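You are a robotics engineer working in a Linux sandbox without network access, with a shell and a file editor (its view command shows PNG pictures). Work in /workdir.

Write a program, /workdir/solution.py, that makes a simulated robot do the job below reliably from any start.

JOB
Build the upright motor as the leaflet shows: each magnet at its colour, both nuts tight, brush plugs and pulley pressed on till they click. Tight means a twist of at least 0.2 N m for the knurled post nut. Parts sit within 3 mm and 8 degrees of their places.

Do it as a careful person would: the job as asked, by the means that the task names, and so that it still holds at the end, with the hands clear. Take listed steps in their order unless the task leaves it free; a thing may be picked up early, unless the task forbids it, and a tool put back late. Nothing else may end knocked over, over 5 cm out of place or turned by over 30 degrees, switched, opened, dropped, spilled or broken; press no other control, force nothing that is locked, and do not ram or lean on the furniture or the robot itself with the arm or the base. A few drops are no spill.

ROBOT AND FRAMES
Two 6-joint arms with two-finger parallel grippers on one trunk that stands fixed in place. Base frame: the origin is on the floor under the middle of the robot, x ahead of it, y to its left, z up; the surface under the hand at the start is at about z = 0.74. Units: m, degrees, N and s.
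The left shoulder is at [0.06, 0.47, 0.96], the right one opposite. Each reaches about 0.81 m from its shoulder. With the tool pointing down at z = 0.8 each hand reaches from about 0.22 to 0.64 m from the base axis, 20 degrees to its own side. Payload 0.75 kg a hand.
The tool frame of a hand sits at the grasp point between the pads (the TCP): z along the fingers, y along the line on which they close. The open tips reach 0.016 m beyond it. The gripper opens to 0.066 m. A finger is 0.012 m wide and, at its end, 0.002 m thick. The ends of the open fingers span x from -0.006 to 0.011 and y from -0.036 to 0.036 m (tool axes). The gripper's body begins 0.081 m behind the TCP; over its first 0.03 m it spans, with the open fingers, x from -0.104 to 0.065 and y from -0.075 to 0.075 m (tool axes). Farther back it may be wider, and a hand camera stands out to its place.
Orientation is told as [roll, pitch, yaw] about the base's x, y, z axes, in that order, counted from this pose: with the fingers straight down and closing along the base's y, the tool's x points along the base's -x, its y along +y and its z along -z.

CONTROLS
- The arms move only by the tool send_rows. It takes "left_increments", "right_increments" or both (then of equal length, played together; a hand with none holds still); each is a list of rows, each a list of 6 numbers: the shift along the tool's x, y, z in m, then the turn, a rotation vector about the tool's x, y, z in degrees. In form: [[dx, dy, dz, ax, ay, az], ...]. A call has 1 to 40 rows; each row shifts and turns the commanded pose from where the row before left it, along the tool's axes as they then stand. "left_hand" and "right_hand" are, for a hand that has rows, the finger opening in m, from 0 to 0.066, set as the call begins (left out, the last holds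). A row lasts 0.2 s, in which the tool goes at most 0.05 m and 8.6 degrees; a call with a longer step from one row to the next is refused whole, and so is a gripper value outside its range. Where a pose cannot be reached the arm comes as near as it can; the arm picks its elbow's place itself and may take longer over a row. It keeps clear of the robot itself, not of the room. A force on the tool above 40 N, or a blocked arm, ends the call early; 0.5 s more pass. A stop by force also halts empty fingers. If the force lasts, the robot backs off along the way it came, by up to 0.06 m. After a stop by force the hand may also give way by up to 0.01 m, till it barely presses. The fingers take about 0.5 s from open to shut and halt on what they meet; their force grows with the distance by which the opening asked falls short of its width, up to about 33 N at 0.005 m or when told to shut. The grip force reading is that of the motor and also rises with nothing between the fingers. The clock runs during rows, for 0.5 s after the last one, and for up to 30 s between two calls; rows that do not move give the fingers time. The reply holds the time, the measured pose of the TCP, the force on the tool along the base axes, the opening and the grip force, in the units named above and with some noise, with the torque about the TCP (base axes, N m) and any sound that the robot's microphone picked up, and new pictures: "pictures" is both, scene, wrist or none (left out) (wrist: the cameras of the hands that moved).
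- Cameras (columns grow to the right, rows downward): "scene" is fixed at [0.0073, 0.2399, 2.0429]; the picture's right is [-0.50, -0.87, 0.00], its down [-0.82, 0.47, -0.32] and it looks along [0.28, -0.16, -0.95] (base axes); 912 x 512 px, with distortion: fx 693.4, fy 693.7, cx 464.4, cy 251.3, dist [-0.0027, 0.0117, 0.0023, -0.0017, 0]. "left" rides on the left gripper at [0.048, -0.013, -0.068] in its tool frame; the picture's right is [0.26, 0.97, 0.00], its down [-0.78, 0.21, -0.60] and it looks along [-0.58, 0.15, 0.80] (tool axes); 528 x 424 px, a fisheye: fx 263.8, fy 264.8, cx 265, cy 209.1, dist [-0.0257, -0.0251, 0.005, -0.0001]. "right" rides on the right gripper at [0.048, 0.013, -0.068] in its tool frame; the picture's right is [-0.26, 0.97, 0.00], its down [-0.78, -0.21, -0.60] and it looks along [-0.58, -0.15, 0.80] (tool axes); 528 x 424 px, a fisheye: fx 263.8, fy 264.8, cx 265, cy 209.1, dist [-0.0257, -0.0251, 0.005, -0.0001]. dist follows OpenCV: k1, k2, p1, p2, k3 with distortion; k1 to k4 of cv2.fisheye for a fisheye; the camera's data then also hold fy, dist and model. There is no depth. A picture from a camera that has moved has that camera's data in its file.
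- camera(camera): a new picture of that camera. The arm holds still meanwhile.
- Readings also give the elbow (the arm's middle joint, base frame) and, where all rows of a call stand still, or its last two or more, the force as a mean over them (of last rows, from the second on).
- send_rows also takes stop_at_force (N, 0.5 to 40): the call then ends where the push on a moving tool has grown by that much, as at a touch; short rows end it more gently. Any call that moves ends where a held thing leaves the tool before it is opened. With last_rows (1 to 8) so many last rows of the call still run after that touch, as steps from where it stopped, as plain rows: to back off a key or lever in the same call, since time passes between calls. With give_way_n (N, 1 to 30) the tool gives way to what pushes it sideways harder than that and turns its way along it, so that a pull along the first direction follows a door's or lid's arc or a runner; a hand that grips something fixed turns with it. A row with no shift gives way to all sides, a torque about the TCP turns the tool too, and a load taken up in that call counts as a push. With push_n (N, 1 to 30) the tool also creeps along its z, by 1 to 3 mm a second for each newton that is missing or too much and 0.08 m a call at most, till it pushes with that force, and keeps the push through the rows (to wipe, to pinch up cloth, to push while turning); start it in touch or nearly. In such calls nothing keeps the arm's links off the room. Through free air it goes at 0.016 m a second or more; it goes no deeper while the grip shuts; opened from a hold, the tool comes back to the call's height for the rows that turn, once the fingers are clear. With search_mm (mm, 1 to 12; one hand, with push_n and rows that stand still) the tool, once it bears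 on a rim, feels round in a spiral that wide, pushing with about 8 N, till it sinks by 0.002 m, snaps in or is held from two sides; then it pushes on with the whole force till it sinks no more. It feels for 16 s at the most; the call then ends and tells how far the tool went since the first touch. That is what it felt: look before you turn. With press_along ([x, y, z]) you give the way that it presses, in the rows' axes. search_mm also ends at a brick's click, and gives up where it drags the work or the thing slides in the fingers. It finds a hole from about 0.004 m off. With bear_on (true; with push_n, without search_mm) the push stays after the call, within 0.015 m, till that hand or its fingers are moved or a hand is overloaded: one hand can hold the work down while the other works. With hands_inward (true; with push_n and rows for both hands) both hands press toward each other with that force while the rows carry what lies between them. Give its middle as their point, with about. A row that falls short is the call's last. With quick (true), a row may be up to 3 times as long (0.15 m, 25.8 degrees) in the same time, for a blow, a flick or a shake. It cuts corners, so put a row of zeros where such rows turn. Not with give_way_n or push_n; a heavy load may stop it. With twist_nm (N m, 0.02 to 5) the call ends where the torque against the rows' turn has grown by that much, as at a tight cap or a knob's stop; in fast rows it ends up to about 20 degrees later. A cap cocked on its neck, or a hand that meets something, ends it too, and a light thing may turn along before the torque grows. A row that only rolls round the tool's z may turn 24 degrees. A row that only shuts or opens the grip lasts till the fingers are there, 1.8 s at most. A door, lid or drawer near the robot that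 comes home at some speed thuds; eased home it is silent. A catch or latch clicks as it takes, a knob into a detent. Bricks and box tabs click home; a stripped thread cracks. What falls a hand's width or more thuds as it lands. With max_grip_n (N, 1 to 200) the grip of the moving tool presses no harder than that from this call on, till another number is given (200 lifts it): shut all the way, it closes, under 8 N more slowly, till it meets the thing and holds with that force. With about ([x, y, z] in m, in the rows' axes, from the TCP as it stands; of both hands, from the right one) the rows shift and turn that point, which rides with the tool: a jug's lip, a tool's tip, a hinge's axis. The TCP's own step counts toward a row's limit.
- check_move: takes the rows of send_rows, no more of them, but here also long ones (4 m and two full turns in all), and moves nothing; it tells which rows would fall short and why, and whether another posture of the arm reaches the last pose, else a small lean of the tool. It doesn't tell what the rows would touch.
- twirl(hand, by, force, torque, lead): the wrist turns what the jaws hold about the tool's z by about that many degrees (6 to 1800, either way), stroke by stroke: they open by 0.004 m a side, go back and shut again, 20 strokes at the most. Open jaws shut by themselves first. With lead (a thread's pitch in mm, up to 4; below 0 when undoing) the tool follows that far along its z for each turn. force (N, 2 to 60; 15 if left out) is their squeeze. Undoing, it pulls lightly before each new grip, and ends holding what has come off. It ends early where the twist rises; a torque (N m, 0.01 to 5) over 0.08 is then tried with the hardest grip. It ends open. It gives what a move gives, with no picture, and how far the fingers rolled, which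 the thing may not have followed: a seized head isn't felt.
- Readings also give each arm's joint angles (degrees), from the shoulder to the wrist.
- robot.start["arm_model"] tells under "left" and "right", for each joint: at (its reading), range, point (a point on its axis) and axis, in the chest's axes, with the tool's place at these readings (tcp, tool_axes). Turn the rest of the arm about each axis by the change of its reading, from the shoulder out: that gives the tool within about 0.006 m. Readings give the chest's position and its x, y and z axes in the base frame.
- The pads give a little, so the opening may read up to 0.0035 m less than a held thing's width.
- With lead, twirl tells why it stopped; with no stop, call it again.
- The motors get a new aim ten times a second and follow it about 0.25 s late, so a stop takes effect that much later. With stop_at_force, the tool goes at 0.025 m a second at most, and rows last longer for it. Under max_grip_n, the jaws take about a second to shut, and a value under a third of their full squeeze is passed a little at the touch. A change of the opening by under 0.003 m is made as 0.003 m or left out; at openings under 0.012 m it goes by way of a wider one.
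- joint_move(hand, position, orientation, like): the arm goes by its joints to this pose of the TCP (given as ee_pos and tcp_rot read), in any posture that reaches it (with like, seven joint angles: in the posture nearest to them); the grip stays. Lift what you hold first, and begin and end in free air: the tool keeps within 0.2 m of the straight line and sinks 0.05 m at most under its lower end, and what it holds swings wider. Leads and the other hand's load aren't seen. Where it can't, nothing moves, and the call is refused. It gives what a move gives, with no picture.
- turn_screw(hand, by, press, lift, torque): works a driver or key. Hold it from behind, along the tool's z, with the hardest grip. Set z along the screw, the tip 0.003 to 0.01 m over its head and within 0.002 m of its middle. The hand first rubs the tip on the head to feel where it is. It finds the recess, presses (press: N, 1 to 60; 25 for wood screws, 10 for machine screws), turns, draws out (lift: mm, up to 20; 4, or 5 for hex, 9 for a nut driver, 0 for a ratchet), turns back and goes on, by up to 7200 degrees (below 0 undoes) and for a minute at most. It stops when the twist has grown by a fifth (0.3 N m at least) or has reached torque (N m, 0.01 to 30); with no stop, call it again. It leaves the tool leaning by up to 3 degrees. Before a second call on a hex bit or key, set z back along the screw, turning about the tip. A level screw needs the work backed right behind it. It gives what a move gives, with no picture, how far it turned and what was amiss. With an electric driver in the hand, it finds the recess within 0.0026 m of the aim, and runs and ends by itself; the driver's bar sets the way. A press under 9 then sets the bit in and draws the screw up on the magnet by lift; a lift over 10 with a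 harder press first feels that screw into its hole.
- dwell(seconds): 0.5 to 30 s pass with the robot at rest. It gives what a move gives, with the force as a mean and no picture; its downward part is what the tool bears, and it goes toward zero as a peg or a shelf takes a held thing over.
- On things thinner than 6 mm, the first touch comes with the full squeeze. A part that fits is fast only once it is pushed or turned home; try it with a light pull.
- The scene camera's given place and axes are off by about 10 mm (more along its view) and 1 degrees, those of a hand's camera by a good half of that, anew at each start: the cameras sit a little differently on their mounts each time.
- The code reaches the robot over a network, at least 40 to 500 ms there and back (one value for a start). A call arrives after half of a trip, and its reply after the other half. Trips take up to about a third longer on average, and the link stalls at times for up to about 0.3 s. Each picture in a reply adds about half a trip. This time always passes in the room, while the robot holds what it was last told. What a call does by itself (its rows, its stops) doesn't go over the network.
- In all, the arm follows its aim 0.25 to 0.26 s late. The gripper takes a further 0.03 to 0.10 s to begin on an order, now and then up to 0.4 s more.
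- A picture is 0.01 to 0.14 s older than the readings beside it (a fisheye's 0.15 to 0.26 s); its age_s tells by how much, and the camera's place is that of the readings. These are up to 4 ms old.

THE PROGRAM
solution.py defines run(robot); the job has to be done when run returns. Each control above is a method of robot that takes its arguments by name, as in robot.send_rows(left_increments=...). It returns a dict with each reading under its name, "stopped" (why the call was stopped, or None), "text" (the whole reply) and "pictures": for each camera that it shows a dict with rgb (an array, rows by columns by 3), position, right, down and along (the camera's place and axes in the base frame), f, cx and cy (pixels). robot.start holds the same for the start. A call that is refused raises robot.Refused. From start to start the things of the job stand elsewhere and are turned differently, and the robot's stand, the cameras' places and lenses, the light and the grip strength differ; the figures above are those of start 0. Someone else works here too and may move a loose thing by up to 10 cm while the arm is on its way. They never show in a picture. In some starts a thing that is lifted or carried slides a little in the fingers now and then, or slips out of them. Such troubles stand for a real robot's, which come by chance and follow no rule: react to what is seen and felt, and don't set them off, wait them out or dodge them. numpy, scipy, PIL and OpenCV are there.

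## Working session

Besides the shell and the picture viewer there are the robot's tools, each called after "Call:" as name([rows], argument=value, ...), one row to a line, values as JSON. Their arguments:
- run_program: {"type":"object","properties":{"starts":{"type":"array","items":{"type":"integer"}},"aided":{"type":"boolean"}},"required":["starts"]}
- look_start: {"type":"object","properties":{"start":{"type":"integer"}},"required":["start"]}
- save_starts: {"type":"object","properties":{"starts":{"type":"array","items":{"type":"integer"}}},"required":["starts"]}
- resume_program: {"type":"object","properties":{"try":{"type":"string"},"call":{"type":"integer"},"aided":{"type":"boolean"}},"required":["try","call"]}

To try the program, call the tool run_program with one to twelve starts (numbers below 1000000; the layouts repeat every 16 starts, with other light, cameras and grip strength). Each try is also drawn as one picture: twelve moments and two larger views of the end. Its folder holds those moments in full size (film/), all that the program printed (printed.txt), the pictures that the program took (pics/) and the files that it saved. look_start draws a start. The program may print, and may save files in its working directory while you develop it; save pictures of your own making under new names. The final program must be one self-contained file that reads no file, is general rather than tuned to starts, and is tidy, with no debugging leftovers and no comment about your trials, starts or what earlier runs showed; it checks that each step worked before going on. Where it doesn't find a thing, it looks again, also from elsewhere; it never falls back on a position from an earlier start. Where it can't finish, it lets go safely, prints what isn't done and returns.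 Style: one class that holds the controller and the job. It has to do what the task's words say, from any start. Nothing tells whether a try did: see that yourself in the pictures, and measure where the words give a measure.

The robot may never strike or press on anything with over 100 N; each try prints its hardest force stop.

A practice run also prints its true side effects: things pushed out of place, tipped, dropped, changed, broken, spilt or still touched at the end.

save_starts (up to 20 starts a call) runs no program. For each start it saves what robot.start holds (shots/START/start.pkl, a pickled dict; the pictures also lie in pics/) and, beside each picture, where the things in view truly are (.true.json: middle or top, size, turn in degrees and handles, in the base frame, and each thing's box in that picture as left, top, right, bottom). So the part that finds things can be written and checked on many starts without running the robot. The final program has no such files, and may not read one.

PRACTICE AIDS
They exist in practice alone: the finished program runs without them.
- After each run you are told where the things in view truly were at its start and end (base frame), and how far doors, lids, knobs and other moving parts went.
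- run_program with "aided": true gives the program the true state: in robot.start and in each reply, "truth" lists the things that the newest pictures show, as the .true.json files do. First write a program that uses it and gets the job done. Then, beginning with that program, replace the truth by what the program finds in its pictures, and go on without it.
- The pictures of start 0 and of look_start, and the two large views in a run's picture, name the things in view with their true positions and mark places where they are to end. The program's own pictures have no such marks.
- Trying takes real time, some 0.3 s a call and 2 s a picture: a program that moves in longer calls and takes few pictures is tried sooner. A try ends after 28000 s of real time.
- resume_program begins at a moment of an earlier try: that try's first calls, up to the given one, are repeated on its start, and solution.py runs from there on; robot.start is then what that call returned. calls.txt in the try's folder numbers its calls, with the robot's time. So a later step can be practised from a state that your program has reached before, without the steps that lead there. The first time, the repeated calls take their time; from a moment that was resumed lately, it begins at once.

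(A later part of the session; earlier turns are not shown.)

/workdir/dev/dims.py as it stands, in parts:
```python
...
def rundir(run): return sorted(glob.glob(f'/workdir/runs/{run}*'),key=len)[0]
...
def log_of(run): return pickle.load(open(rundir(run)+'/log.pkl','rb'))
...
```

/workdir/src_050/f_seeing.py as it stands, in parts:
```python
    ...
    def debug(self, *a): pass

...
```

```bash
cd /workdir && sed -n 1,58p src/e_control.py && sed -n 286,426p src/e_control.py && cat dev/dims.py
```

```text
# ------------------------------------------------------------------ the controller and the job

WIDE_OPEN = 66.0
TABLE_HEIGHT, DECK_FRONT, DECK_TOP = 740.0, 173.0, 866.0
JOINT_OFFSET_SPREAD = np.array([2.0, 1, 1, 3, 2, 3])
JOINT_STIFFNESS = np.array([43, 265, 227, 78, 37, 10.4])  # N m a radian
JOINT_READINESS = np.array([0.12, 0.08, 1, 1, 1, 1])  # waist and shoulder hardly follow small steps
SHOULDER_SLACK = 1.3  # degrees by which its aim turns back before it follows
SET_DOWN_COST = 5.0
LIKELY, CERTAIN = 0.48, 0.66  # merits of a sighted part
NUT_OPENING = 36.0
TIGHT_TWIST, AMPLE_TWIST = 0.2, 0.31  # N m


def poor_sight(tools, kind):
    """The cost of watching a held part from too low to tell distances, or from so high that it hides its mouth."""
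    angle = np.degrees(np.arccos(-tools[..., 2, :3] @ SIGHT))
    return (np.maximum(angle - 45, 0) / 13) ** 3 + (np.maximum(kind.blind - angle, 0) / 6) ** 2


def cheapest_chain(start, table, seat):
    """Stances (station, carry, place) from the start to the seat, with up to two stops on the table between."""
    relay = table.costs.min(2)
    remaining, onward = [seat.costs.min((1, 2))], []
    for _ in range(2):
        onward.append(relay + remaining[-1][:, None])
        remaining.append((relay + onward[-1].min(0)).min(1) + SET_DOWN_COST)
    totals = start.costs.min((1, 2)) + np.array(remaining)
    if totals.min() == np.inf:
        return None
    stops, carry = np.unravel_index(totals.argmin(), totals.shape)
    chain = [(start, carry, 0)]
    for costs in onward[:stops][::-1]:
        place = (relay[carry] + costs.min(0)).argmin()
        chain += [(table, carry, place), (table, costs[:, place].argmin(), place)]
        carry = chain[-1][1]
    return chain + [(seat, carry, 0)]


class MotorBuilder:
    """Drives both arms and puts the motor together. A step that goes wrong raises a RuntimeError."""

    def __init__(self, robot):
        self.robot, self.reply = robot, robot.start
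        self.table, self.foot, self.area = TABLE_HEIGHT, None, None
        self.oriented, self.surveys, self.sightings = False, 0, {}
        self.clicked = False
        self.parts = {name: Record(name=name, kind=kind, seat=seat, mouths=mouths, pose=None, last_seen=None, fitted=False,
                                   done=False, failures=[])
                      for name, kind, seat, mouths in (*STEPS, ('parts block', BLOCK, None, None))}
        self.arms = {}
        chest = shift(*np.multiply(robot.start['chest position'], 1000))
        for hand in HANDS:
            shoulder = apply(chest, np.multiply(robot.start['arm_model'][hand]['point'][1], 1000))
            self.arms[hand] = Record(shoulder=shoulder, offsets=np.zeros(6), command=self.reading(hand),
                                     mount=self.camera_mount(hand), held=None, parked=False)

    # ---------------------------------------------------------- readings
    # ---------------------------------------------------------- planning

    def strain(self, hand, tools):
        """How awkward tool poses are for an arm; infinite where it cannot work."""
        shoulder = self.arms[hand].shoulder
        q, reach = joints(shoulder, tools), length(tools[..., :3, 3] - WRIST_TO_TCP * tools[..., :3, 2] - shoulder)
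        cost = ((np.maximum(reach - 550, 0) / 25) ** 2 + (np.maximum(q[..., 1] - 64, 0) / 2.5) ** 2 + (q[..., 3] / 100) ** 2
                + (np.maximum(40 - q[..., 4], 0) / 15) ** 2 + (q[..., 5] / 130) ** 2
                + 7.5 * (1 + tools[..., 2, 2]) + 30 * tools[..., 2, 1] ** 2)
        lowest = (tools[..., 2, :3] @ HOUSING_CORNERS.T).min(-1) + tools[..., 2, 3]
        works = ((reach < 592) & (reach > 250) & (q[..., 1] < 68.5) & (np.abs(q[..., 3]) < 130) & (q[..., 4] > 18)
                 & (q[..., 4] < 118) & (np.abs(q[..., 5]) < 165) & (lowest > self.table + 10))
        return np.where(works, cost, np.inf)

    def scenery(self, *without):
        """The bodies that stand on the table, with their poses; the foot comes first."""
        return [(FOOT, self.foot)] + [(part.kind.body, part.pose) for part in self.parts.values()
                                      if part.pose is not None and not any(part is other for other in without)]

    def motor(self):
        """The foot as one body with the bridge and the nuts once they are tight, and the rest of the scenery."""
        firm = [self.parts[name] for name in ('bridge', 'left nut', 'right nut') if self.parts['right nut'].done]
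        return FOOT + [placed(solid, part.seat) for part in firm for solid in part.kind.body], self.scenery(*firm)[1:]

    def on_motor(self, pose):
        return (np.abs(invert(self.foot) @ pose)[:2, 3] < (45, 65)).all()

    def cloud(self, without):
        return np.vstack([apply(pose, skin_of(body)) for body, pose in self.scenery(without)])

    def crowding(self, hand, tool, opening, cloud):
        """The cost of having the hand so near to the robot's own body and to other things."""
        arm, jaws = self.arms[hand], fingers(opening)
        points = apply(forward(arm.shoulder, joints(arm.shoulder, tool) - arm.offsets), skin_of(jaws + HOUSING))
        if ((points[:, 0] < DECK_FRONT) & (points[:, 2] < DECK_TOP)).any():
            return np.inf
        room = min(clearance(jaws, tool, cloud), clearance(HOUSING, tool, cloud) - 4)
        return np.inf if room < 1.2 else (max(7 - room, 0) / 2.5) ** 2

    def free_opening(self, hand, tool, part):
        """How wide the fingers can open round a part without coming near anything else."""
        cloud = self.cloud(part)
        slope = abs(tool[2, 1]) * (apply(tool, FINGERTIP)[2] < self.table + 12)

        def cost(opening):
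            lopsided = max((opening + part.width) / 2 * slope - 4.5, 0)
            return (min(self.crowding(hand, tool, opening, cloud), 20 + opening) + lopsided ** 2
                    - 1.8 * np.log(opening - part.width))

        return min((min(part.width + spare, WIDE_OPEN) for spare in (26, 20, 15, 11, 8, 5)), key=cost)

    def free_places(self, part, rest):
        """The part's poses in this rest on bare table, within the area that the parts came from."""
        radius = length(apply(rest, part.kind.skin)[:, :2]).max()
        spots = self.foot[:2, 3] + lattice((300, 300), (30, 30))
        spots = spots[self.area.find_simplex(spots) >= 0]
        spots = spots[KDTree(self.cloud(part)[:, :2]).query(spots)[0] > radius + 25]
        yaws = (0,) if turns_freely(part.kind, rest) else range(0, 360, 20)
        return [shift(*spot, self.table) @ turn('z', yaw) @ rest for spot in spots for yaw in yaws]

    def route(self, part, rest):
        """The next carry of a part: to its seat, or to a place on the table, in this rest, from which it gets there.

        The chain of stances is chosen by strain; crowding, which takes longer to reckon, is added for those chosen.
        """
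        kind, cloud = part.kind, self.cloud(part)
        carries = list(carries_for(kind, tilt(part.pose) > 45))

        def station(poses, rise, spare, inexact):
            costs = [np.maximum(*(self.strain(carry.hand, shift(z=z) @ poses @ carry.grip) for z in (0, rise)))
                     + (0 if carry.exact else inexact * carry.clumsy) for carry in carries]
            return Record(poses=poses, costs=np.array(costs), spare=spare, checked=set())

        places = self.free_places(part, rest)
        start = station(equivalents(kind, [part.pose], range(-32, 33, 8)), 40, 8, 1)
        table = station(equivalents(kind, places), 40, 10, 1) if places else start
        seat = station(equivalents(kind, [shift(z=3) @ self.foot @ part.seat @ kind.entry]),
                       part.mouths[0].height - part.seat[2, 3] + 11, 5, np.inf)
        seat.costs += [poor_sight(seat.poses @ carry.grip, kind) for carry in carries]
        for failure in part.failures:
            start.costs[[carry.hand == failure.hand and np.abs(carry.grip - failure.grip)[:3, :3].max() < 0.15
                         for carry in carries]] += 3
        settled = False
        while not settled:
            chain, settled = cheapest_chain(start, table, seat), True
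            if not chain:
                return None
            for stop, i, place in chain:
                stance, carry = (i, place, stop.costs[i, place].argmin()), carries[i]
                if stance not in stop.checked:
                    tool = stop.poses[stance[1:]] @ carry.grip
                    stop.costs[stance] += self.crowding(carry.hand, tool, carry.width + stop.spare, cloud)
                    stop.checked.add(stance)
                    settled = False
        plan = carries[chain[0][1]]
        plan.start, plan.end = (stop.poses[place, stop.costs[i, place].argmin()] for stop, i, place in chain[:2])
        plan.seat = invert(self.foot) @ shift(z=-3) @ plan.end if chain[1][0] is seat else None
        self.debug('route', None, None, None, (part.name, [(carries[c].hand[0], round(float(stop.costs[c, p].min()), 1)) for stop, c, p in chain], tilt(plan.start @ plan.grip @ POINTING_DOWN), tilt(plan.end @ plan.grip @ POINTING_DOWN), plan.width))
        return plan

    def plan_carry(self, part):
        """Plans for a part. Where that cannot be taken, a loose one of the same kind takes its turn."""
        twins = [other for other in self.parts.values()
                 if other.kind is part.kind and other is not part and other.pose is not None and not other.fitted]
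        for twin in (part, *twins):
            part.pose, twin.pose = twin.pose, part.pose
            for rest in sorted(part.kind.rests, key=lambda pose: length(pose[2, :3] - part.pose[2, :3])):
                plan = self.route(part, rest)
                if plan:
                    return plan
        self.oriented = False
        raise RuntimeError(f'no arm can take the {part.name} to its place')

    def easiest(self, hand, tools, part, opening, costs=0):
        """The least cost of strain and crowding among tool poses at a part, and the number of that pose."""
        cloud, best = self.cloud(part), (np.inf, 0)
        costs = costs + np.maximum(self.strain(hand, tools), self.strain(hand, shift(z=25) @ tools))
        for i in np.argsort(costs):
            if costs[i] < best[0]:
                best = min(best, (costs[i] + self.crowding(hand, tools[i], opening, cloud), i))
        return best

    def stance_over(self, part, point, opening):
        """The hand and tool pose that most easily bring the fingers' toe to a true point on a fitted part."""
        tools = np.array([shift(*point) @ turn('z', bearing) @ turn('y', -lean) @ POINTING_DOWN @ shift(*-TOE)
                          for bearing in range(0, 360, 15) for lean in range(0, 31, 5)])
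        (cost, i), hand = min((self.easiest(hand, tools, part, opening), hand) for hand in HANDS)
        if cost == np.inf:
            raise RuntimeError(f'no arm can reach the {part.name} on the motor')
        return hand, tools[i]

    def place_for(self, hand):
        """Where to put the held part down: as near to where it came from as the present grip allows."""
        part = self.arms[hand].held
        rest = min(part.kind.rests, key=lambda pose: length(pose[2, :3] - part.home[2, :3]))
        places = self.free_places(part, rest)
        if not (places and self.on_motor(part.home)):
            places.insert(0, part.home)
        poses = equivalents(part.kind, places).reshape(-1, 4, 4)
        detours = length(poses[:, :2, 3] - part.home[:2, 3]) / 30
        return poses[self.easiest(hand, poses @ part.grip, part, part.width + 8, detours)[1]]
"""offline: rebuild views from a run's log, fit model dimensions"""
from rig import *
from motor import *
import sys, motor
class Fake:
    def __init__(s,start): s.start=start
def blank(start=None):
    old=MotorBuilder.camera_mount; MotorBuilder.camera_mount=lambda s,h:shift(48,-13*HANDS[h],-68)
    b=MotorBuilder(Fake(start or pickle.load(open('/workdir/shots/0/start.pkl','rb')))); MotorBuilder.camera_mount=old; return b
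def rundir(run): return sorted(glob.glob(f'/workdir/runs/{run}*'),key=len)[0]
def builder(run,n):
    """state at the last checkpoint at or before call n"""
    b=blank(); f=rundir(run)+'/ck_cal.pkl' if n=='cal' else [f for f in sorted(glob.glob(rundir(run)+'/ck_0*.pkl')+glob.glob(rundir(run)+'/ck_1*.pkl')) if int(f[-8:-4])<=n][-1]
    restore(b,b.robot,f); return b
def log_of(run): return pickle.load(open(rundir(run)+'/log.pkl','rb'))
def view_at(b,L,n,base=0):
    r=L[n-base]['r']; b.reply=r; hand=[h for h in r['pictures'] if h!='scene'][0]
    v=make_view(r['pictures'][hand]); v.hand,v.angles,v.jaws,v.n=hand,b.angles(hand),fingers(b.opening(hand)),n
    return b.situate(v)
def talk(b): b.debug=lambda tag,view,body,found,info=None: print(tag,f"sup {found.support:.2f} n {found.seen:.0f}" if found else '',*([x if isinstance(x,(str,list,bool)) else np.round(x,2) for x in info] if isinstance(info,tuple) else [info]))
def dimfit(model,g,free,items,reaches=(5,4,3,2,2),sig=2.,pose_sd=(10,10,10,5,5,.01)):
    """items: [view, pose, others, group]; poses in a group move together (in the body frame)"""
    g0=dict(g); groups=sorted({it[3] for it in items}); nf=len(free)
    for reach in reaches:
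        A=[];D=[];W=[]
        for v,M,others,grp in items:
            eye=apply(invert(M),v.camera[:3,3]); body=model(g); E=outline(body,eye)
            ok=~hidden(body,E[:,:3],eye)&in_sight(v,apply(M,E[:,:3]),others); i=np.flatnonzero(ok)
            P=apply(M,E[i,:3]); uv=project(v,P); al=(project(v,P+.05*E[i,3:6]@M[:3,:3].T)-uv)/.05; sc=length(al)+1e-9; n=al[:,::-1]*[1,-1]/sc[:,None]
            d,st=nearest_edges(v,uv,n,reach); J=np.zeros((len(i),nf+6*len(groups)))
            for a,key in enumerate(free):
                for e in (.002,-.002):
                    E2=outline(model({**g,key:g[key]+e}),eye)
                    if len(E2)==len(E): J[:,a]=((project(v,apply(M,E2[i,:3]))-uv)*n).sum(1)/e; break
            k=nf+6*groups.index(grp)
            J[:,k:k+6]=np.stack([((project(v,apply(M@from_six(e),E[i,:3]))-uv)*n).sum(1)/1e-3 for e in np.eye(6)*1e-3],1)
            A.append(J);D.append(d);W.append(np.minimum(st,20)/20*E[i,6]*np.minimum(1,sc/1.5))
        A=np.vstack(A);d=np.concatenate(D);w0=np.concatenate(W);x=np.zeros(A.shape[1])
        pr=np.r_[np.full(nf,1/sig**2),np.tile(1/np.square(pose_sd),len(groups))]; b0=np.r_[[g0[k]-g[k] for k in free],np.zeros(6*len(groups))]
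        for c in (reach,reach/2,reach/3,reach/4):
            w=w0/(1+((d-A@x)/c)**2); H=A.T@(A*w[:,None])+np.diag(pr); x=np.linalg.solve(H,A.T@(w*d)+pr*b0)
        for a,key in enumerate(free): g[key]+=x[a]
        for it in items: k=nf+6*groups.index(it[3]); it[1]=it[1]@from_six(x[k:k+6])
    sd=np.sqrt(np.diag(np.linalg.inv(H)))[:nf]*.5
    print('med res',np.median(np.abs(d-A@x)[w0>0]).round(3),{k:f'{g[k]:.2f}±{s:.2f}' for k,s in zip(free,sd)})
def sheet(ims,cols=4,out='/workdir/v/a.png'):
    ims=list(ims); cols=min(cols,len(ims))
    while len(ims)%cols: ims.append(ims[0]*0)
    cv2.imwrite(out,np.vstack([np.hstack(ims[i:i+cols]) for i in range(0,len(ims),cols)]))
def crop(view,centre,half,out=500,gamma=.75):
    c=project(view,np.array(centre,float)); s=out/2/half
    im=cv2.warpAffine(view.lens['rgb'][:,:,::-1],np.array([[-s,0,out/2+s*c[0]],[0,-s,out/2+s*c[1]]]),(out,out),flags=cv2.INTER_CUBIC)
    return (255*(im/255.)**gamma).astype(np.uint8)
```

```bash
cd /workdir && ls -t dev | head -20 && ls runs | tail -30 && cat dev/rig.py && cat dev/g && dev/g 051_start215 0 400 'TRY|PICKED|rest|spotted.*magnet|MISHAP' | cut -c1-190 | head -70
```

```text
fake2.py
lying.py
__pycache__
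upto.py
motor.py
slack.py
briyaw.py
struck.py
bristat.py
armstat.py
final.py
effort.py
magyaw.py
opdrift.py
sheet2.py
magslide.py
magstat.py
sheet.py
wrapper_copy.py
perch.py
048_start208
048_start209
048_start210
048_start211
048_start212
048_start213
048_start214
048_start215
049_start216
049_start217
049_start218
049_start219
049_start220
049_start221
049_start222
049_start223
050_start208
050_start209
050_start213
050_start215
050_start216
050_start220
050_start222
050_start223
051_start208
051_start211
051_start215
051_start217
051_start218
051_start223
"""dev harness: logs calls, checkpoints the builder"""
import pickle, numpy as np, time, os, cv2, glob
cv2.setNumThreads(1)
np.set_printoptions(precision=2, suppress=True, linewidth=200)
class Logged:
    base=0
    def __init__(s, robot):
        s._r=robot; s.start=robot.start; s.Refused=robot.Refused; s.log=[dict(name='start',kw={},r=robot.start,tag='')]; s.tag=''
    def __getattr__(s,name):
        def f(**kw):
            r=getattr(s._r,name)(**kw); s.log.append(dict(name=name,kw=kw,r=r,tag=s.tag)); return r
        return f
    def save(s): pickle.dump(s.log,open('log.pkl','wb'))
def truth(r,name): return [t for t in r.get('truth',[]) if name in t['name']]
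def true_pose(t):
    """pose of a part (my frames) from a truth entry"""
    import motor as m
    c=np.array(t['centre'])*1e3; n=t['name']; yaw=t['yaw']; h=t['size'][2]*1e3
    if 'foot' in n or 'block' in n: yaw+=90
    if 'plug' in n and c[2]<750: return m.shift(*c)@m.turn('z',yaw)@m.turn('y',-90)@m.shift(z=-15.5)
    if 'plug' in n: h=31
    M=m.shift(*c)@m.turn('z',yaw)@m.shift(z=-h/2)
    return M@m.shift(-5.9) if 'magnet' in n else M
def layout(s):
    import json
    d={}
    for f in glob.glob(f'/workdir/shots/{s%16}/pics/*.true.json'):
        for t in json.load(open(f))['things']:
            if 'centre' in t and 'size' in t: d[(t['name'],tuple(t['centre']))]=t
    return list(d.values())
def true_poses(things,correct=np.eye(4)):
    import motor as m
    out={}
    for name in [s[0] for s in m.STEPS]+['parts block']:
        key={'ring':'yoke ring','left nut':'nut','right nut':'nut','left plug':'brush plug','right plug':'brush plug'}.get(name,name)
        T=sorted([t for t in things if key in t['name']],key=lambda t:-t['centre'][1])
        if T: out[name]=correct@true_pose(T[-1] if 'right' in name else T[0])
    return out
def fill(b,things,correct=np.eye(4)):
    import motor as m
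    for k,v in true_poses(things,correct).items(): b.parts[k].pose=v
    b.area=m.Delaunay(np.vstack([[pose[:2,3] for _,pose in b.scenery()],b.foot[:2,3]+m.lattice((100,150),(100,150))]))
def overlay(view,body,pose,others=(),out=420,half=None):
    import motor as m
    _,uv,_,_=m.visible_edges(view,body,pose,others)
    if not len(uv): uv=np.array([[264.,212]]); half=200
    c=(uv.min(0)+uv.max(0))/2; half=half or (uv.max(0)-uv.min(0)).max()/2+14; s=out/2/half
    im=cv2.warpAffine(view.lens['rgb'][:,:,::-1],np.array([[-s,0,out/2+s*c[0]],[0,-s,out/2+s*c[1]]]),(out,out),flags=cv2.INTER_CUBIC)
    im=(255*(im/255.)**.75).astype(np.uint8)
    for u in uv: cv2.circle(im,tuple(int(v) for v in (out/2-(u-c)*s)*4),3,(0,255,0),-1,cv2.LINE_8,2)
    return im
KINDS='RING RED_MAGNET BLUE_MAGNET ARMATURE COLLAR BRIDGE NUT PLUG PULLEY BLOCK'.split()
def instrument(b,R,folder='dbg'):
    os.makedirs(folder,exist_ok=True); out=open('debug.txt','a')
    def debug(tag,view,body,found,info=None):
        n=len(R.log)-1+R.base; line=f"{n} {tag} "+(f"sup {found.support:.2f} n {found.seen:.0f} " if found is not None else '')+(' '.join(str(x if isinstance(x,(str,list,bool)) else np.round(x,2)) for x in info) if isinstance(info,tuple) else str(info))
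        if tag=='DONE':
            line+=f" t={b.reply['time_s']:.0f} "+str([(t['name'][:9],(np.array(t['centre'])*1e3).round().astype(int).tolist(),t['yaw'],t.get('tilt')) for t in [t for l in R.log if l['r'].get('pictures') for t in [l['r'].get('truth',[])]][-1] if (info.split()[-1] in t['name'] or 'foot' in t['name']) and 'centre' in t and 'size' in t])
        out.write(line+'\n'); out.flush()
        if tag in('DONE','MISHAP','route'): checkpoint(b,R,f'{n:04d}')
        if view is not None:
            im=overlay(view,body,found.pose); cv2.putText(im,f'{n} {tag} {found.support:.2f}',(4,14),0,.5,(0,0,255),1); cv2.imwrite(f"{folder}/{n:04d}_{tag.replace(' ','_')}.jpg",im)
    b.debug=debug; record_cases(b,R)
def record_cases(b,R):
    os.makedirs('cases',exist_ok=True)
    def wrap(name):
        old=getattr(b,name)
        def f(*a):
            checkpoint(b,R,f"cases/{len(R.log)-1+R.base:04d}_{name}_{a[0] if isinstance(a[0],str) else getattr(a[0],'name','')}".replace(' ','-')); return old(*a)
        setattr(b,name,f)
    for name in 'confirm refit_held refit_motor refit_host gap_under'.split(): wrap(name)
def checkpoint(b,R,name):
    d={k:v for k,v in b.__dict__.items() if k not in('robot','debug','reply') and not callable(v)}
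    import sys; m=sys.modules[type(b).__module__]
    kinds={id(getattr(m,k)):k for k in KINDS}
    class P(pickle.Pickler):
        def persistent_id(s,o): return kinds.get(id(o))
    with open(f'{name}.pkl' if '/' in name else f'ck_{name}.pkl','wb') as f: P(f).dump((d,len(R.log)-1+R.base))
def restore(b,R,path):
    import motor as m
    class U(pickle.Unpickler):
        def persistent_load(s,k): return getattr(m,k.upper(),None)
    d,R.base=U(open(path,'rb')).load(); b.__dict__.update(d); b.robot=R; b.reply=R.start
    if isinstance(b.sightings,list): b.sightings={(h,*q):(s,1) for h,q,s in b.sightings}
    names=[s[0] for s in m.STEPS]; last=max([i for i,n in enumerate(names) if b.parts[n].fitted or any(a.held is b.parts[n] for a in b.arms.values())],default=-1)
    for i,n in enumerate(names+['parts block']):
        if not hasattr(b.parts[n],'done'): b.parts[n].done=i<last
        if not hasattr(b.parts[n],'failures'): b.parts[n].failures=[]
def notes(r): return [l for l in r['text'].split('\n') if not l.startswith(('left_','right_','chest','left joints','right joints'))]
def all_truth(log):
    d={}
    for l in log:
        for t in l['r'].get('truth',[]):
            if 'centre' in t and 'size' in t: d.setdefault((t['name'],tuple(np.round(t['centre'],2))),t)
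    return list(d.values())
def resume(robot,run,n):
    """builder as it stood after call n of an earlier try (held/fitted state is that of the last checkpoint)"""
    import motor as m, dims
    L=dims.log_of(run); b=dims.builder(run,n); n0=b.robot.base; R=Logged(robot); R.base=n
    for l in L[n0+1:n+1]:
        b.reply=l['r']
        for h in m.HANDS:
            if h+'_increments' in l['kw']:
                a=b.arms[h]; a.parked=False
                for row in l['kw'][h+'_increments']: a.command=a.command@m.from_six(np.array(row)*[1e3,1e3,1e3,1,1,1])
                if l['r']['stopped']: a.command=b.reading(h)
    b.robot=R; b.reply=robot.start; instrument(b,R); return b,R
def seen_truth(b,*names): return [(t['name'][:4],(np.array(t['centre'])*1e3).round().astype(int).tolist(),t['yaw']) for t in b.reply.get('truth',[]) if any(n in t['name'] for n in names) and 'centre' in t and t['centre'][2]>.77]
#!/bin/bash
# g RUN a z [pattern]: debug lines between calls a and z
awk -v a=$2 -v z=$3 '$1>=a && $1<=z' /workdir/runs/$1/debug.txt | grep -v "neighbour\|calibrate" | grep -E "${4:-.}" | sed 's/  */ /g; s/\[ /[/g; s/ \]/]/g; s/stopped in row//; s/; the commanded pose.*//' | cut -c1-${W:-150}
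48 spotted sup 0.90 n 351 red magnet 0.87 [-59.85 130.38 19.34] 0.0
48 spotted sup 0.87 n 350 blue magnet 0.83 [-93.71 176.68 19.59] 0.0
52 rest sup 0.92 n 86 red magnet [0.7 -0.4 0.52 -0. 0. 0.16]
58 rest sup 0.88 n 84 red magnet [-0.5 -0.2 0.34 -0. 0. 0.13]
63 MISHAP nowhere to lay it
74 rest sup 0.76 n 182 red magnet [0.17 -0.94 -1.69 -0. -0. -0.04]
76 rest sup 0.80 n 185 red magnet [2.13 -0.06 -0.77 -0. -0. -0.05]
98 spotted sup 0.22 n 341 red magnet -0.02 [94.08 -205.68 19.26] 0.0
98 spotted sup 0.67 n 333 red magnet 0.62 [93.56 -207.95 6.39] 90.0
98 TRY red magnet arch 0 0 lean 40.0 slope -0.0 cost 2.31
100 rest sup 0.81 n 128 red magnet [0.38 -0.3 -0.7 0.19 -0. -0.]
103 rest sup 0.63 n 132 red magnet [1.55 -0.31 0.44 -0.08 -0. -0.]
109 PICKED 34.7 0.51
125 spotted sup 0.21 n 330 red magnet 0.17 [87.05 -216.79 19.38] 0.0
125 spotted sup 0.77 n 483 red magnet 0.72 [97.76 -208.28 6.44] 90.0
125 TRY red magnet back 6 1.5 lean 11.65 slope 5.99 cost 0.9
127 rest sup 0.97 n 178 red magnet [-0.25 -0.15 -0.26 -0.08 0.02 0.]
130 rest sup 0.90 n 184 red magnet [-0.41 0.17 0.01 -0.04 0.01 0.]
136 PICKED 35.0 6.26
151 spotted sup 0.19 n 302 red magnet -0.35 [11.87 -272.44 19.34] 0.0
151 spotted sup 0.70 n 476 red magnet 0.67 [59.31 -182.27 6.16] 90.0
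151 TRY red magnet back 12 1.5 lean 0.0 slope 0.0 cost 0.0
153 rest sup 0.81 n 180 red magnet [-0.37 -0.54 0.12 -0.09 0.02 0.]
156 rest sup 0.78 n 183 red magnet [-0.54 0.05 0.35 -0.13 0.03 0.]
160 PICKED 34.2 11.3
162 MISHAP the red magnet is not between the fingers any more
171 spotted sup 0.19 n 347 red magnet 0.14 [53.57 -185.19 19.26] 0.0
171 spotted sup 0.68 n 455 red magnet 0.64 [50.86 -173.44 6.44] 90.0
171 TRY red magnet back 0 0 lean 12.0 slope 11.91 cost 1.49
173 rest sup 0.95 n 183 red magnet [-0.01 -0. -0.06 0.33 -0.07 0.]
176 rest sup 0.83 n 185 red magnet [-0.26 -0.02 0.43 -0.08 0.02 0.]
182 MISHAP the red magnet was not gripped well
191 spotted sup 0.38 n 147 red magnet 0.09 [-101.58 -52.47 19.37] 0.0
191 spotted sup 0.56 n 470 red magnet 0.53 [50.93 -175.42 6.32] 90.0
191 TRY red magnet back 0 1.5 lean 12.0 slope -11.91 cost 1.49
193 rest sup 0.69 n 184 red magnet [-0.04 -0.4 -0.54 0.26 0.06 0.]
197 rest sup 0.67 n 185 red magnet [-0.4 -0.26 0.22 -0.05 -0.01 0.]
203 MISHAP the red magnet was not gripped well
212 spotted sup 0.20 n 125 red magnet -0.29 [-96.57 -266.93 19.34] 0.0
212 spotted sup 0.69 n 471 red magnet 0.66 [51.69 -174. 6.32] 90.0
212 TRY red magnet back 6 1.5 lean 6.0 slope 5.99 cost 0.38
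214 rest sup 0.95 n 182 red magnet [-0.24 -0.33 0.25 -0. 0. 0.]
219 rest sup 0.83 n 184 red magnet [-0.34 -0.13 0.15 0.05 -0.01 0.]
226 PICKED 35.7 3.18
241 spotted sup 0.18 n 315 red magnet -0.38 [14.66 -272.09 19.38] 0.0
241 spotted sup 0.54 n 332 red magnet 0.5 [58.05 -176.38 6.36] 90.0
241 TRY red magnet arch 0 0 lean 0.0 slope 0.0 cost 0.03
243 rest sup 0.62 n 131 red magnet [3.59 0.05 0.37 -0.3 0. -0.]
250 rest sup 0.53 n 133 red magnet [4.59 -0.33 -1.32 -0.21 0. -0.]
250 MISHAP the red magnet is not where it was
259 spotted sup 0.16 n 98 red magnet -0.39 [-94.48 -268.09 19.3] 0.0
259 spotted sup 0.52 n 329 red magnet 0.48 [58.17 -176.55 6.23] 90.0
263 rest sup 0.86 n 99 blue magnet [-0.19 -0.88 -0.41 0. 0. 0.39]
265 rest sup 0.86 n 110 blue magnet [-0.07 -0.3 -0.51 -0. 0. 0.01]
286 spotted sup 0.21 n 275 blue magnet -0.04 [-48.72 19.83 19.3] 0.0
286 spotted sup 0.91 n 304 blue magnet 0.85 [-61.56 119.79 5.82] 90.0
286 TRY blue magnet arch 0 0 lean 40.0 slope -0.0 cost 2.13
289 rest sup 0.99 n 106 blue magnet [-0.32 -0.18 0.33 -0.2 -0. 0.]
291 rest sup 0.98 n 107 blue magnet [-0.21 0. 0.03 0.06 0. 0.]
296 PICKED 35.4 -0.04
312 spotted sup 0.32 n 183 blue magnet 0.09 [-117.79 6.59 19.2] 0.0
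312 spotted sup 0.90 n 317 blue magnet 0.83 [-91.44 149.22 5.75] 90.0
312 TRY blue magnet arch 0 0 lean 40.0 slope 0.0 cost 2.01
315 rest sup 0.97 n 106 blue magnet [0.45 -0.58 -0.35 -0.27 0. 0.]
319 rest sup 0.97 n 106 blue magnet [0.36 -0.15 -0.27 -0. 0. 0.]
323 PICKED 35.4 -0.17
```

```bash
cd /workdir && sed -n 60,249p src/c_vision.py
```

```text
    """Distance along each normal to the best edge in the picture, and that edge's strength."""
    steps = np.arange(-reach - 1.5, reach + 1.51, 0.5)
    across = pixels[:, None] + steps[None, :, None] * normals[:, None]
    profile = sum(colours_at(view, across + k * (normals[:, ::-1] * [-1, 1])[:, None]) for k in (-1, 0, 1)) / 3
    profile = hue_first(profile) if vivid else profile
    slope, steps = length(profile[:, 4:] - profile[:, :-4]) / 2, steps[2:-2]
    middle = slope[:, 1:-1]
    peak = (middle >= slope[:, :-2]) & (middle > slope[:, 2:]) & (middle > 3)
    merit = np.where(peak, np.minimum(middle, 30) ** 0.7 * np.exp(-0.5 * (steps[1:-1] / (0.7 * reach)) ** 2), 0)
    i, k = np.arange(len(pixels)), merit.argmax(1) + 1
    a, b, c = slope[i, k - 1], slope[i, k], slope[i, k + 1]
    distance = steps[k] + np.clip(0.25 * (a - c) / np.minimum(a - 2 * b + c, -1e-6), -0.25, 0.25)
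    return distance, np.where(merit.max(1) > 0, b, 0)


def edge_maps(view, blur, vivid):
    """Edge strength in eight directions, blurred by so many pixels."""
    image = hue_first(view.smooth) if vivid else view.smooth
    gx, gy = (cv2.Sobel(image, cv2.CV_32F, *order, scale=1 / 8) for order in ((1, 0), (0, 1)))
    xx, yy, xy = (gx * gx).sum(2), (gy * gy).sum(2), (gx * gy).sum(2)
    strength = np.sqrt(xx + yy)
    strength = np.clip((strength - 1.5) / (strength + 6), 0, 1)
    maps = [(strength * (np.maximum(((xx - yy) * c + 2 * xy * s) / (xx + yy + 1e-6), 0) ** 2 - 0.2))
            for c, s in (polar(1, 45 * k).astype(np.float32) for k in range(8))]
    return np.stack([cv2.GaussianBlur(m, (0, 0), blur) for m in maps])


def match_edges(view, maps, body, pose, shifts, others, samples):
    """How well a body's edges match a picture's edge maps under each of the shifts."""
    found = visible_edges(view, body, pose, others)
    if len(found[0]) < 6:
        return np.zeros(len(shifts))
    stride = -(-len(found[0]) // samples)
    points, _, normals, weights = (a[::stride] for a in found)
    way = np.round(np.arctan2(normals[:, 1], normals[:, 0]) * 8 / np.pi).astype(int) % 8
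    pixels = project(view, points + shifts[:, None])
    inside = in_picture(view, pixels)
    u, v = np.moveaxis(np.where(inside[..., None], pixels + 0.5, 0).astype(int), -1, 0)
    return (maps[way, v, u] * inside) @ weights / (weights.sum() + 5 / stride)


def best_first(matches):
    return [pose for _, pose in sorted(matches, key=lambda match: -match[0])]


def search(view, body, poses, shifts, blur, others=(), samples=100):
    """Each of the poses under the shift that matches the picture best, the best match first."""
    maps = edge_maps(view, blur, body[0].vivid)
    scores = [match_edges(view, maps, body, pose, shifts, others, samples) for pose in poses]
    return best_first((score.max(), shift(*shifts[score.argmax()]) @ pose) for score, pose in zip(scores, poses))


def fit(views, body, pose, spread, others=(), frame=None, prior=None, reaches=(4, 3, 2, 2)):
    """Fits a body's edges to the pictures. Spread is how far it may lie from the prior, along and about the frame.

    The result tells the pose, the share of the edges that were found there, and the weight of those in sight.
    """
    prior = pose if prior is None else prior
    frame = prior if frame is None else frame
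    back, stiffness = invert(frame), 1 / np.square(spread, dtype=float)
    state = to_six(back @ pose @ invert(prior) @ frame)
    result = Record(pose=pose, support=0.0, seen=0.0)
    for reach in reaches:
        rows = [np.zeros((0, 9))]
        for view in views:
            points, pixels, normals, weights = visible_edges(view, body, result.pose, others)
            if len(points):
                gain = np.stack([((project(view, points + 0.05 * axis) - pixels) * normals).sum(1) / 0.05
                                 for axis in frame[:3, :3].T], 1)
                rows.append(np.c_[gain, np.radians(np.cross(apply(back, points) - state[:3], gain)),
                                  np.transpose(nearest_edges(view, pixels, normals, reach, body[0].vivid)), weights])
        rows = np.vstack(rows)
        if len(rows) < 6:
            return Record(pose=result.pose, support=0.0, seen=0.0)
        gain, (distance, strength, weights) = rows[:, :6], rows[:, 6:].T
        step = np.zeros(6)
        for scale in reach / np.arange(1, 5):
            trust = weights * np.minimum(strength, 16) / 16 / (1 + ((distance - gain @ step) / scale) ** 2)
            step = np.linalg.solve(gain.T @ (gain * trust[:, None]) + np.diag(stiffness),
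                                   gain.T @ (trust * distance) - stiffness * state)
        state = to_six(shift(*(state[:3] + step[:3])) @ from_six([0, 0, 0, *step[3:]]) @ from_six([0, 0, 0, *state[3:]]))
        matched = (strength > 4) * np.exp(-((distance - gain @ step) / 1.1) ** 4)
        result = Record(pose=frame @ from_six(state) @ back @ prior, support=weights @ matched / weights.sum(),
                        seen=weights.sum())
    return result


def best_fit(views, body, poses, spread, others=(), **options):
    return max((fit(views, body, pose, spread, others, **options) for pose in poses),
               key=lambda found: found.support * found.seen / (found.seen + 10))


def table_map(view, corner, size, cell, height):
    """The picture laid onto a level plane: log colours by cell, and which cells are in sight."""
    x, y = np.meshgrid(*(corner[i] + cell * np.arange(size[i]) for i in (0, 1)), indexing='ij')
    points = np.stack([x, y, np.full(x.shape, height)], -1)
    coarse = points[1::3, 1::3]
    seen = in_sight(view, coarse.reshape(-1, 3), pad=1.5).reshape(coarse.shape[:2]).astype(np.float32)
    return np.log(colours_at(view, project(view, points)) + 6), cv2.resize(seen, x.shape[::-1]) > 0.99


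def edge_plan(views, corner, size, height):
    """The pictures' edges laid onto a level plane and averaged, as complex numbers with twice their direction."""
    total, count = 0, 0.3
    for view in views:
        image, seen = table_map(view, corner, size, CELL, height)
        slopes = cv2.Sobel(image, cv2.CV_32F, 0, 1, scale=1 / 8) + 1j * cv2.Sobel(image, cv2.CV_32F, 1, 0, scale=1 / 8)
        edges, eye = (slopes ** 2).sum(-1), view.camera[:3, 3] - [*corner, height]
        squares = np.add.outer(*((CELL * np.arange(size[i]) - eye[i]) ** 2 for i in (0, 1))) + eye[2] ** 2
        weight = (seen * (250 ** 2 / squares) ** 2).astype(np.float32)
        total, count = total + weight * edges / (np.abs(edges) + 0.1 ** 2), count + weight
    return np.pad(total / count, MARGIN)


def match_on_plan(plan_at, body, pose):
    """How well a body's edges, seen from above, match the plans when it is shifted to each of their cells."""
    eye = apply(invert(pose), [0, 0, 1e4])
    edges = outline(body, eye)
    edges = edges[~hidden(body, edges[:, :3], eye)]
    ways = edges[:, 3:6] @ pose[:2, :3].T @ [1, 1j]
    level = np.flatnonzero(np.abs(ways) > 0.7)
    level, total = level[::len(level) // 60 + 1], 0
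    for (x, y, z), way in zip(apply(pose, edges[level, :3]), ways[level]):
        plan, (i, j) = plan_at(2 * round(z / 2)), np.round([x / CELL, y / CELL]).astype(int) + MARGIN
        total = total - (plan[i:i - 2 * MARGIN, j:j - 2 * MARGIN] * np.complex64(way.conjugate() ** 2)).real
    return total / len(level)


def tint(view, body, pose, others=()):
    """A body's colour against the table around it, in logs; None where too little of it is in sight."""
    skin, eye = skin_of(body), apply(invert(pose), view.camera[:3, 3])
    middle = skin.mean(0)
    points = apply(pose, skin + (middle - skin) / length(middle - skin)[:, None] * 0.9)
    points = points[in_sight(view, points, others) & ~hidden(body, skin, eye)]
    around = apply(pose, middle) * [1, 1, 0] + lattice((100, 100, 0), (10, 10, 1)) + [0, 0, apply(pose, skin)[:, 2].min()]
    around = around[in_sight(view, around, others)]
    if min(len(points), len(around)) > 12:
        return np.subtract(*(np.median(np.log(colours_at(view, project(view, p)) + 6), 0) for p in (points, around)))
    return None


def foot_pattern(yaw, cell):
    """The foot from above, in log colours against the table."""
    span = int(84 / cell)
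    x, y, _ = np.moveaxis(apply(turn('z', -yaw), cell * lattice((span, span, 0), (1, 1, 1))), -1, 0)
    pattern = np.ones((len(x), 3))
    pattern[(abs(x) < 45) & (abs(y) < 65)] = 0.4, 0.63, 0.77
    pattern[np.hypot(x, y) < 25] = 0.35
    pattern[np.hypot(x + 25, y - 45) < 12] = 1.1, 0.42, 0.5
    pattern[np.hypot(x + 25, y + 45) < 12] = 0.35, 0.55, 1.3
    pattern[(abs(x + 37) < 5) & (abs(y) < 26)] = 0.95, 0.85, 0.5
    return np.log(pattern).reshape(2 * span + 1, 2 * span + 1, 3)


def spot_motor(view, body, table, riders):
    """Finds the motor anywhere on the table, in a picture whose pose may be some degrees off. Riders hide bits of it."""
    corner, cell = np.array([120.0, -450.0]), 3.0
    image, seen = table_map(view, corner, (220, 300), cell, table + PLATE_TOP)
    image[~seen] = np.median(image[seen], 0)
    guesses, results = [], []
    for yaw in range(0, 360, 10):
        pattern = hue_first(foot_pattern(yaw, cell))
        match = cv2.matchTemplate(hue_first(image), pattern, cv2.TM_CCOEFF_NORMED)
        at = np.unravel_index(match.argmax(), match.shape)
        guesses.append((match.max(), shift(*(corner + cell * np.add(at, len(pattern) // 2)), table) @ turn('z', yaw)))
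    for _, guess in sorted(guesses, key=lambda found: -found[0])[:4]:
        sight = (guess[:3, 3] - view.camera[:3, 3]) / length(guess[:3, 3] - view.camera[:3, 3])
        shifts = (lattice((7, 7, 0), (1.4, 1.4, 1))[None] + np.outer(np.arange(-24, 25, 6), sight)[:, None]).reshape(-1, 3)
        poses = [guess @ from_six([0, 0, 0, *angles]) for angles in lattice((4, 4, 6), (4, 4, 3))]
        pose = search(view, body, poses, shifts, 1.5, [(rider, guess @ seat) for rider, seat in riders], samples=70)[0]
        results.append(fit_motor(view, body, pose, 5, [(rider, pose @ seat) for rider, seat in riders]))
        if results[-1].support > 0.75:
            break
    return max(results, key=lambda found: found.support)


def fit_motor(view, body, pose, doubt, others):
    """Fits the motor from a pose that is off by about so many mm."""
    pose = search(view, body, [pose], lattice((doubt,) * 3, (doubt / 5,) * 3), 1.2, others)[0]
    return fit([view], body, pose, [doubt] * 3 + [doubt / 2] * 3, others, reaches=(4, 3, 3, 2, 2))


def locate_camera(picture, nominal, opening):
    """The camera's true pose on the tool, from where the fingers appear in its picture."""
    view, body = make_view(picture), fingers(opening)
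    pose = search(view, body, [invert(nominal)], lattice((18,) * 3, (1.2,) * 3), 2.0, samples=70)[0]
    found = fit([view], body, pose, [10] * 3 + [1.5] * 3, frame=np.eye(4), prior=invert(nominal), reaches=(6, 4, 3, 2, 2))
    return invert(found.pose)
```

```bash
cd /workdir && cat > dev/lytruth.py <<'EOF'
from dims import *
import re
for run in sys.argv[1:]:
    L=log_of(run)
    for line in open(rundir(run)+'/debug.txt'):
        if ' TRY ' in line:
            n=int(line.split()[0]); name=' '.join(line.split()[2:4])
            T=[t for l in L[max(n-8,0):n+1] for t in l['r'].get('truth',[]) if name in t['name']]
            print(run,line.strip()[:44],{k:v for k,v in T[-1].items() if k not in('name','box','handles')} if T else None)
EOF
./py dev/lytruth.py 051_start215 051_start208 | cut -c1-220
```

```text
051_start215 98 TRY red magnet arch 0 0 lean 40.0 slope - {'centre': [0.493, -0.299, 0.746], 'size': [0.012, 0.037, 0.039], 'yaw': -9.0, 'tilt': 90, 'foot_top_z': [0.736, 0.755]}
051_start215 125 TRY red magnet back 6 1.5 lean 11.65 slo {'centre': [0.498, -0.3, 0.746], 'size': [0.012, 0.037, 0.039], 'yaw': -170.0, 'tilt': 90, 'foot_top_z': [0.736, 0.755]}
051_start215 151 TRY red magnet back 12 1.5 lean 0.0 slop {'centre': [0.459, -0.274, 0.746], 'size': [0.012, 0.037, 0.039], 'yaw': 110.0, 'tilt': 90, 'foot_top_z': [0.736, 0.755]}
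051_start215 171 TRY red magnet back 0 0 lean 12.0 slope  {'centre': [0.451, -0.265, 0.746], 'size': [0.012, 0.037, 0.039], 'yaw': 104.0, 'tilt': 90, 'foot_top_z': [0.736, 0.755]}
051_start215 191 TRY red magnet back 0 1.5 lean 12.0 slop {'centre': [0.451, -0.266, 0.746], 'size': [0.012, 0.037, 0.039], 'yaw': -52.0, 'tilt': 90, 'foot_top_z': [0.736, 0.755]}
051_start215 212 TRY red magnet back 6 1.5 lean 6.0 slope {'centre': [0.452, -0.265, 0.746], 'size': [0.012, 0.037, 0.039], 'yaw': 113.0, 'tilt': 90, 'foot_top_z': [0.736, 0.755]}
051_start215 241 TRY red magnet arch 0 0 lean 0.0 slope 0 {'centre': [0.459, -0.267, 0.746], 'size': [0.012, 0.037, 0.039], 'yaw': -88.0, 'tilt': 90, 'foot_top_z': [0.736, 0.755]}
051_start215 286 TRY blue magnet arch 0 0 lean 40.0 slope {'centre': [0.339, 0.03, 0.746], 'size': [0.012, 0.037, 0.039], 'yaw': -46.0, 'tilt': 90, 'foot_top_z': [0.74, 0.752]}
051_start215 312 TRY blue magnet arch 0 0 lean 40.0 slope {'centre': [0.309, 0.059, 0.746], 'size': [0.012, 0.037, 0.039], 'yaw': 1.0, 'tilt': 90, 'foot_top_z': [0.74, 0.752]}
051_start208 74 TRY blue magnet arch 0 0 lean 40.0 slope  {'centre': [0.523, 0.179, 0.746], 'size': [0.012, 0.037, 0.039], 'yaw': -66.0, 'tilt': 90, 'foot_top_z': [0.74, 0.752]}
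051_start208 104 TRY blue magnet arch 0 0 lean 40.0 slope {'centre': [0.521, 0.178, 0.746], 'size': [0.012, 0.037, 0.039], 'yaw': -121.0, 'tilt': 90, 'foot_top_z': [0.74, 0.752]}
```

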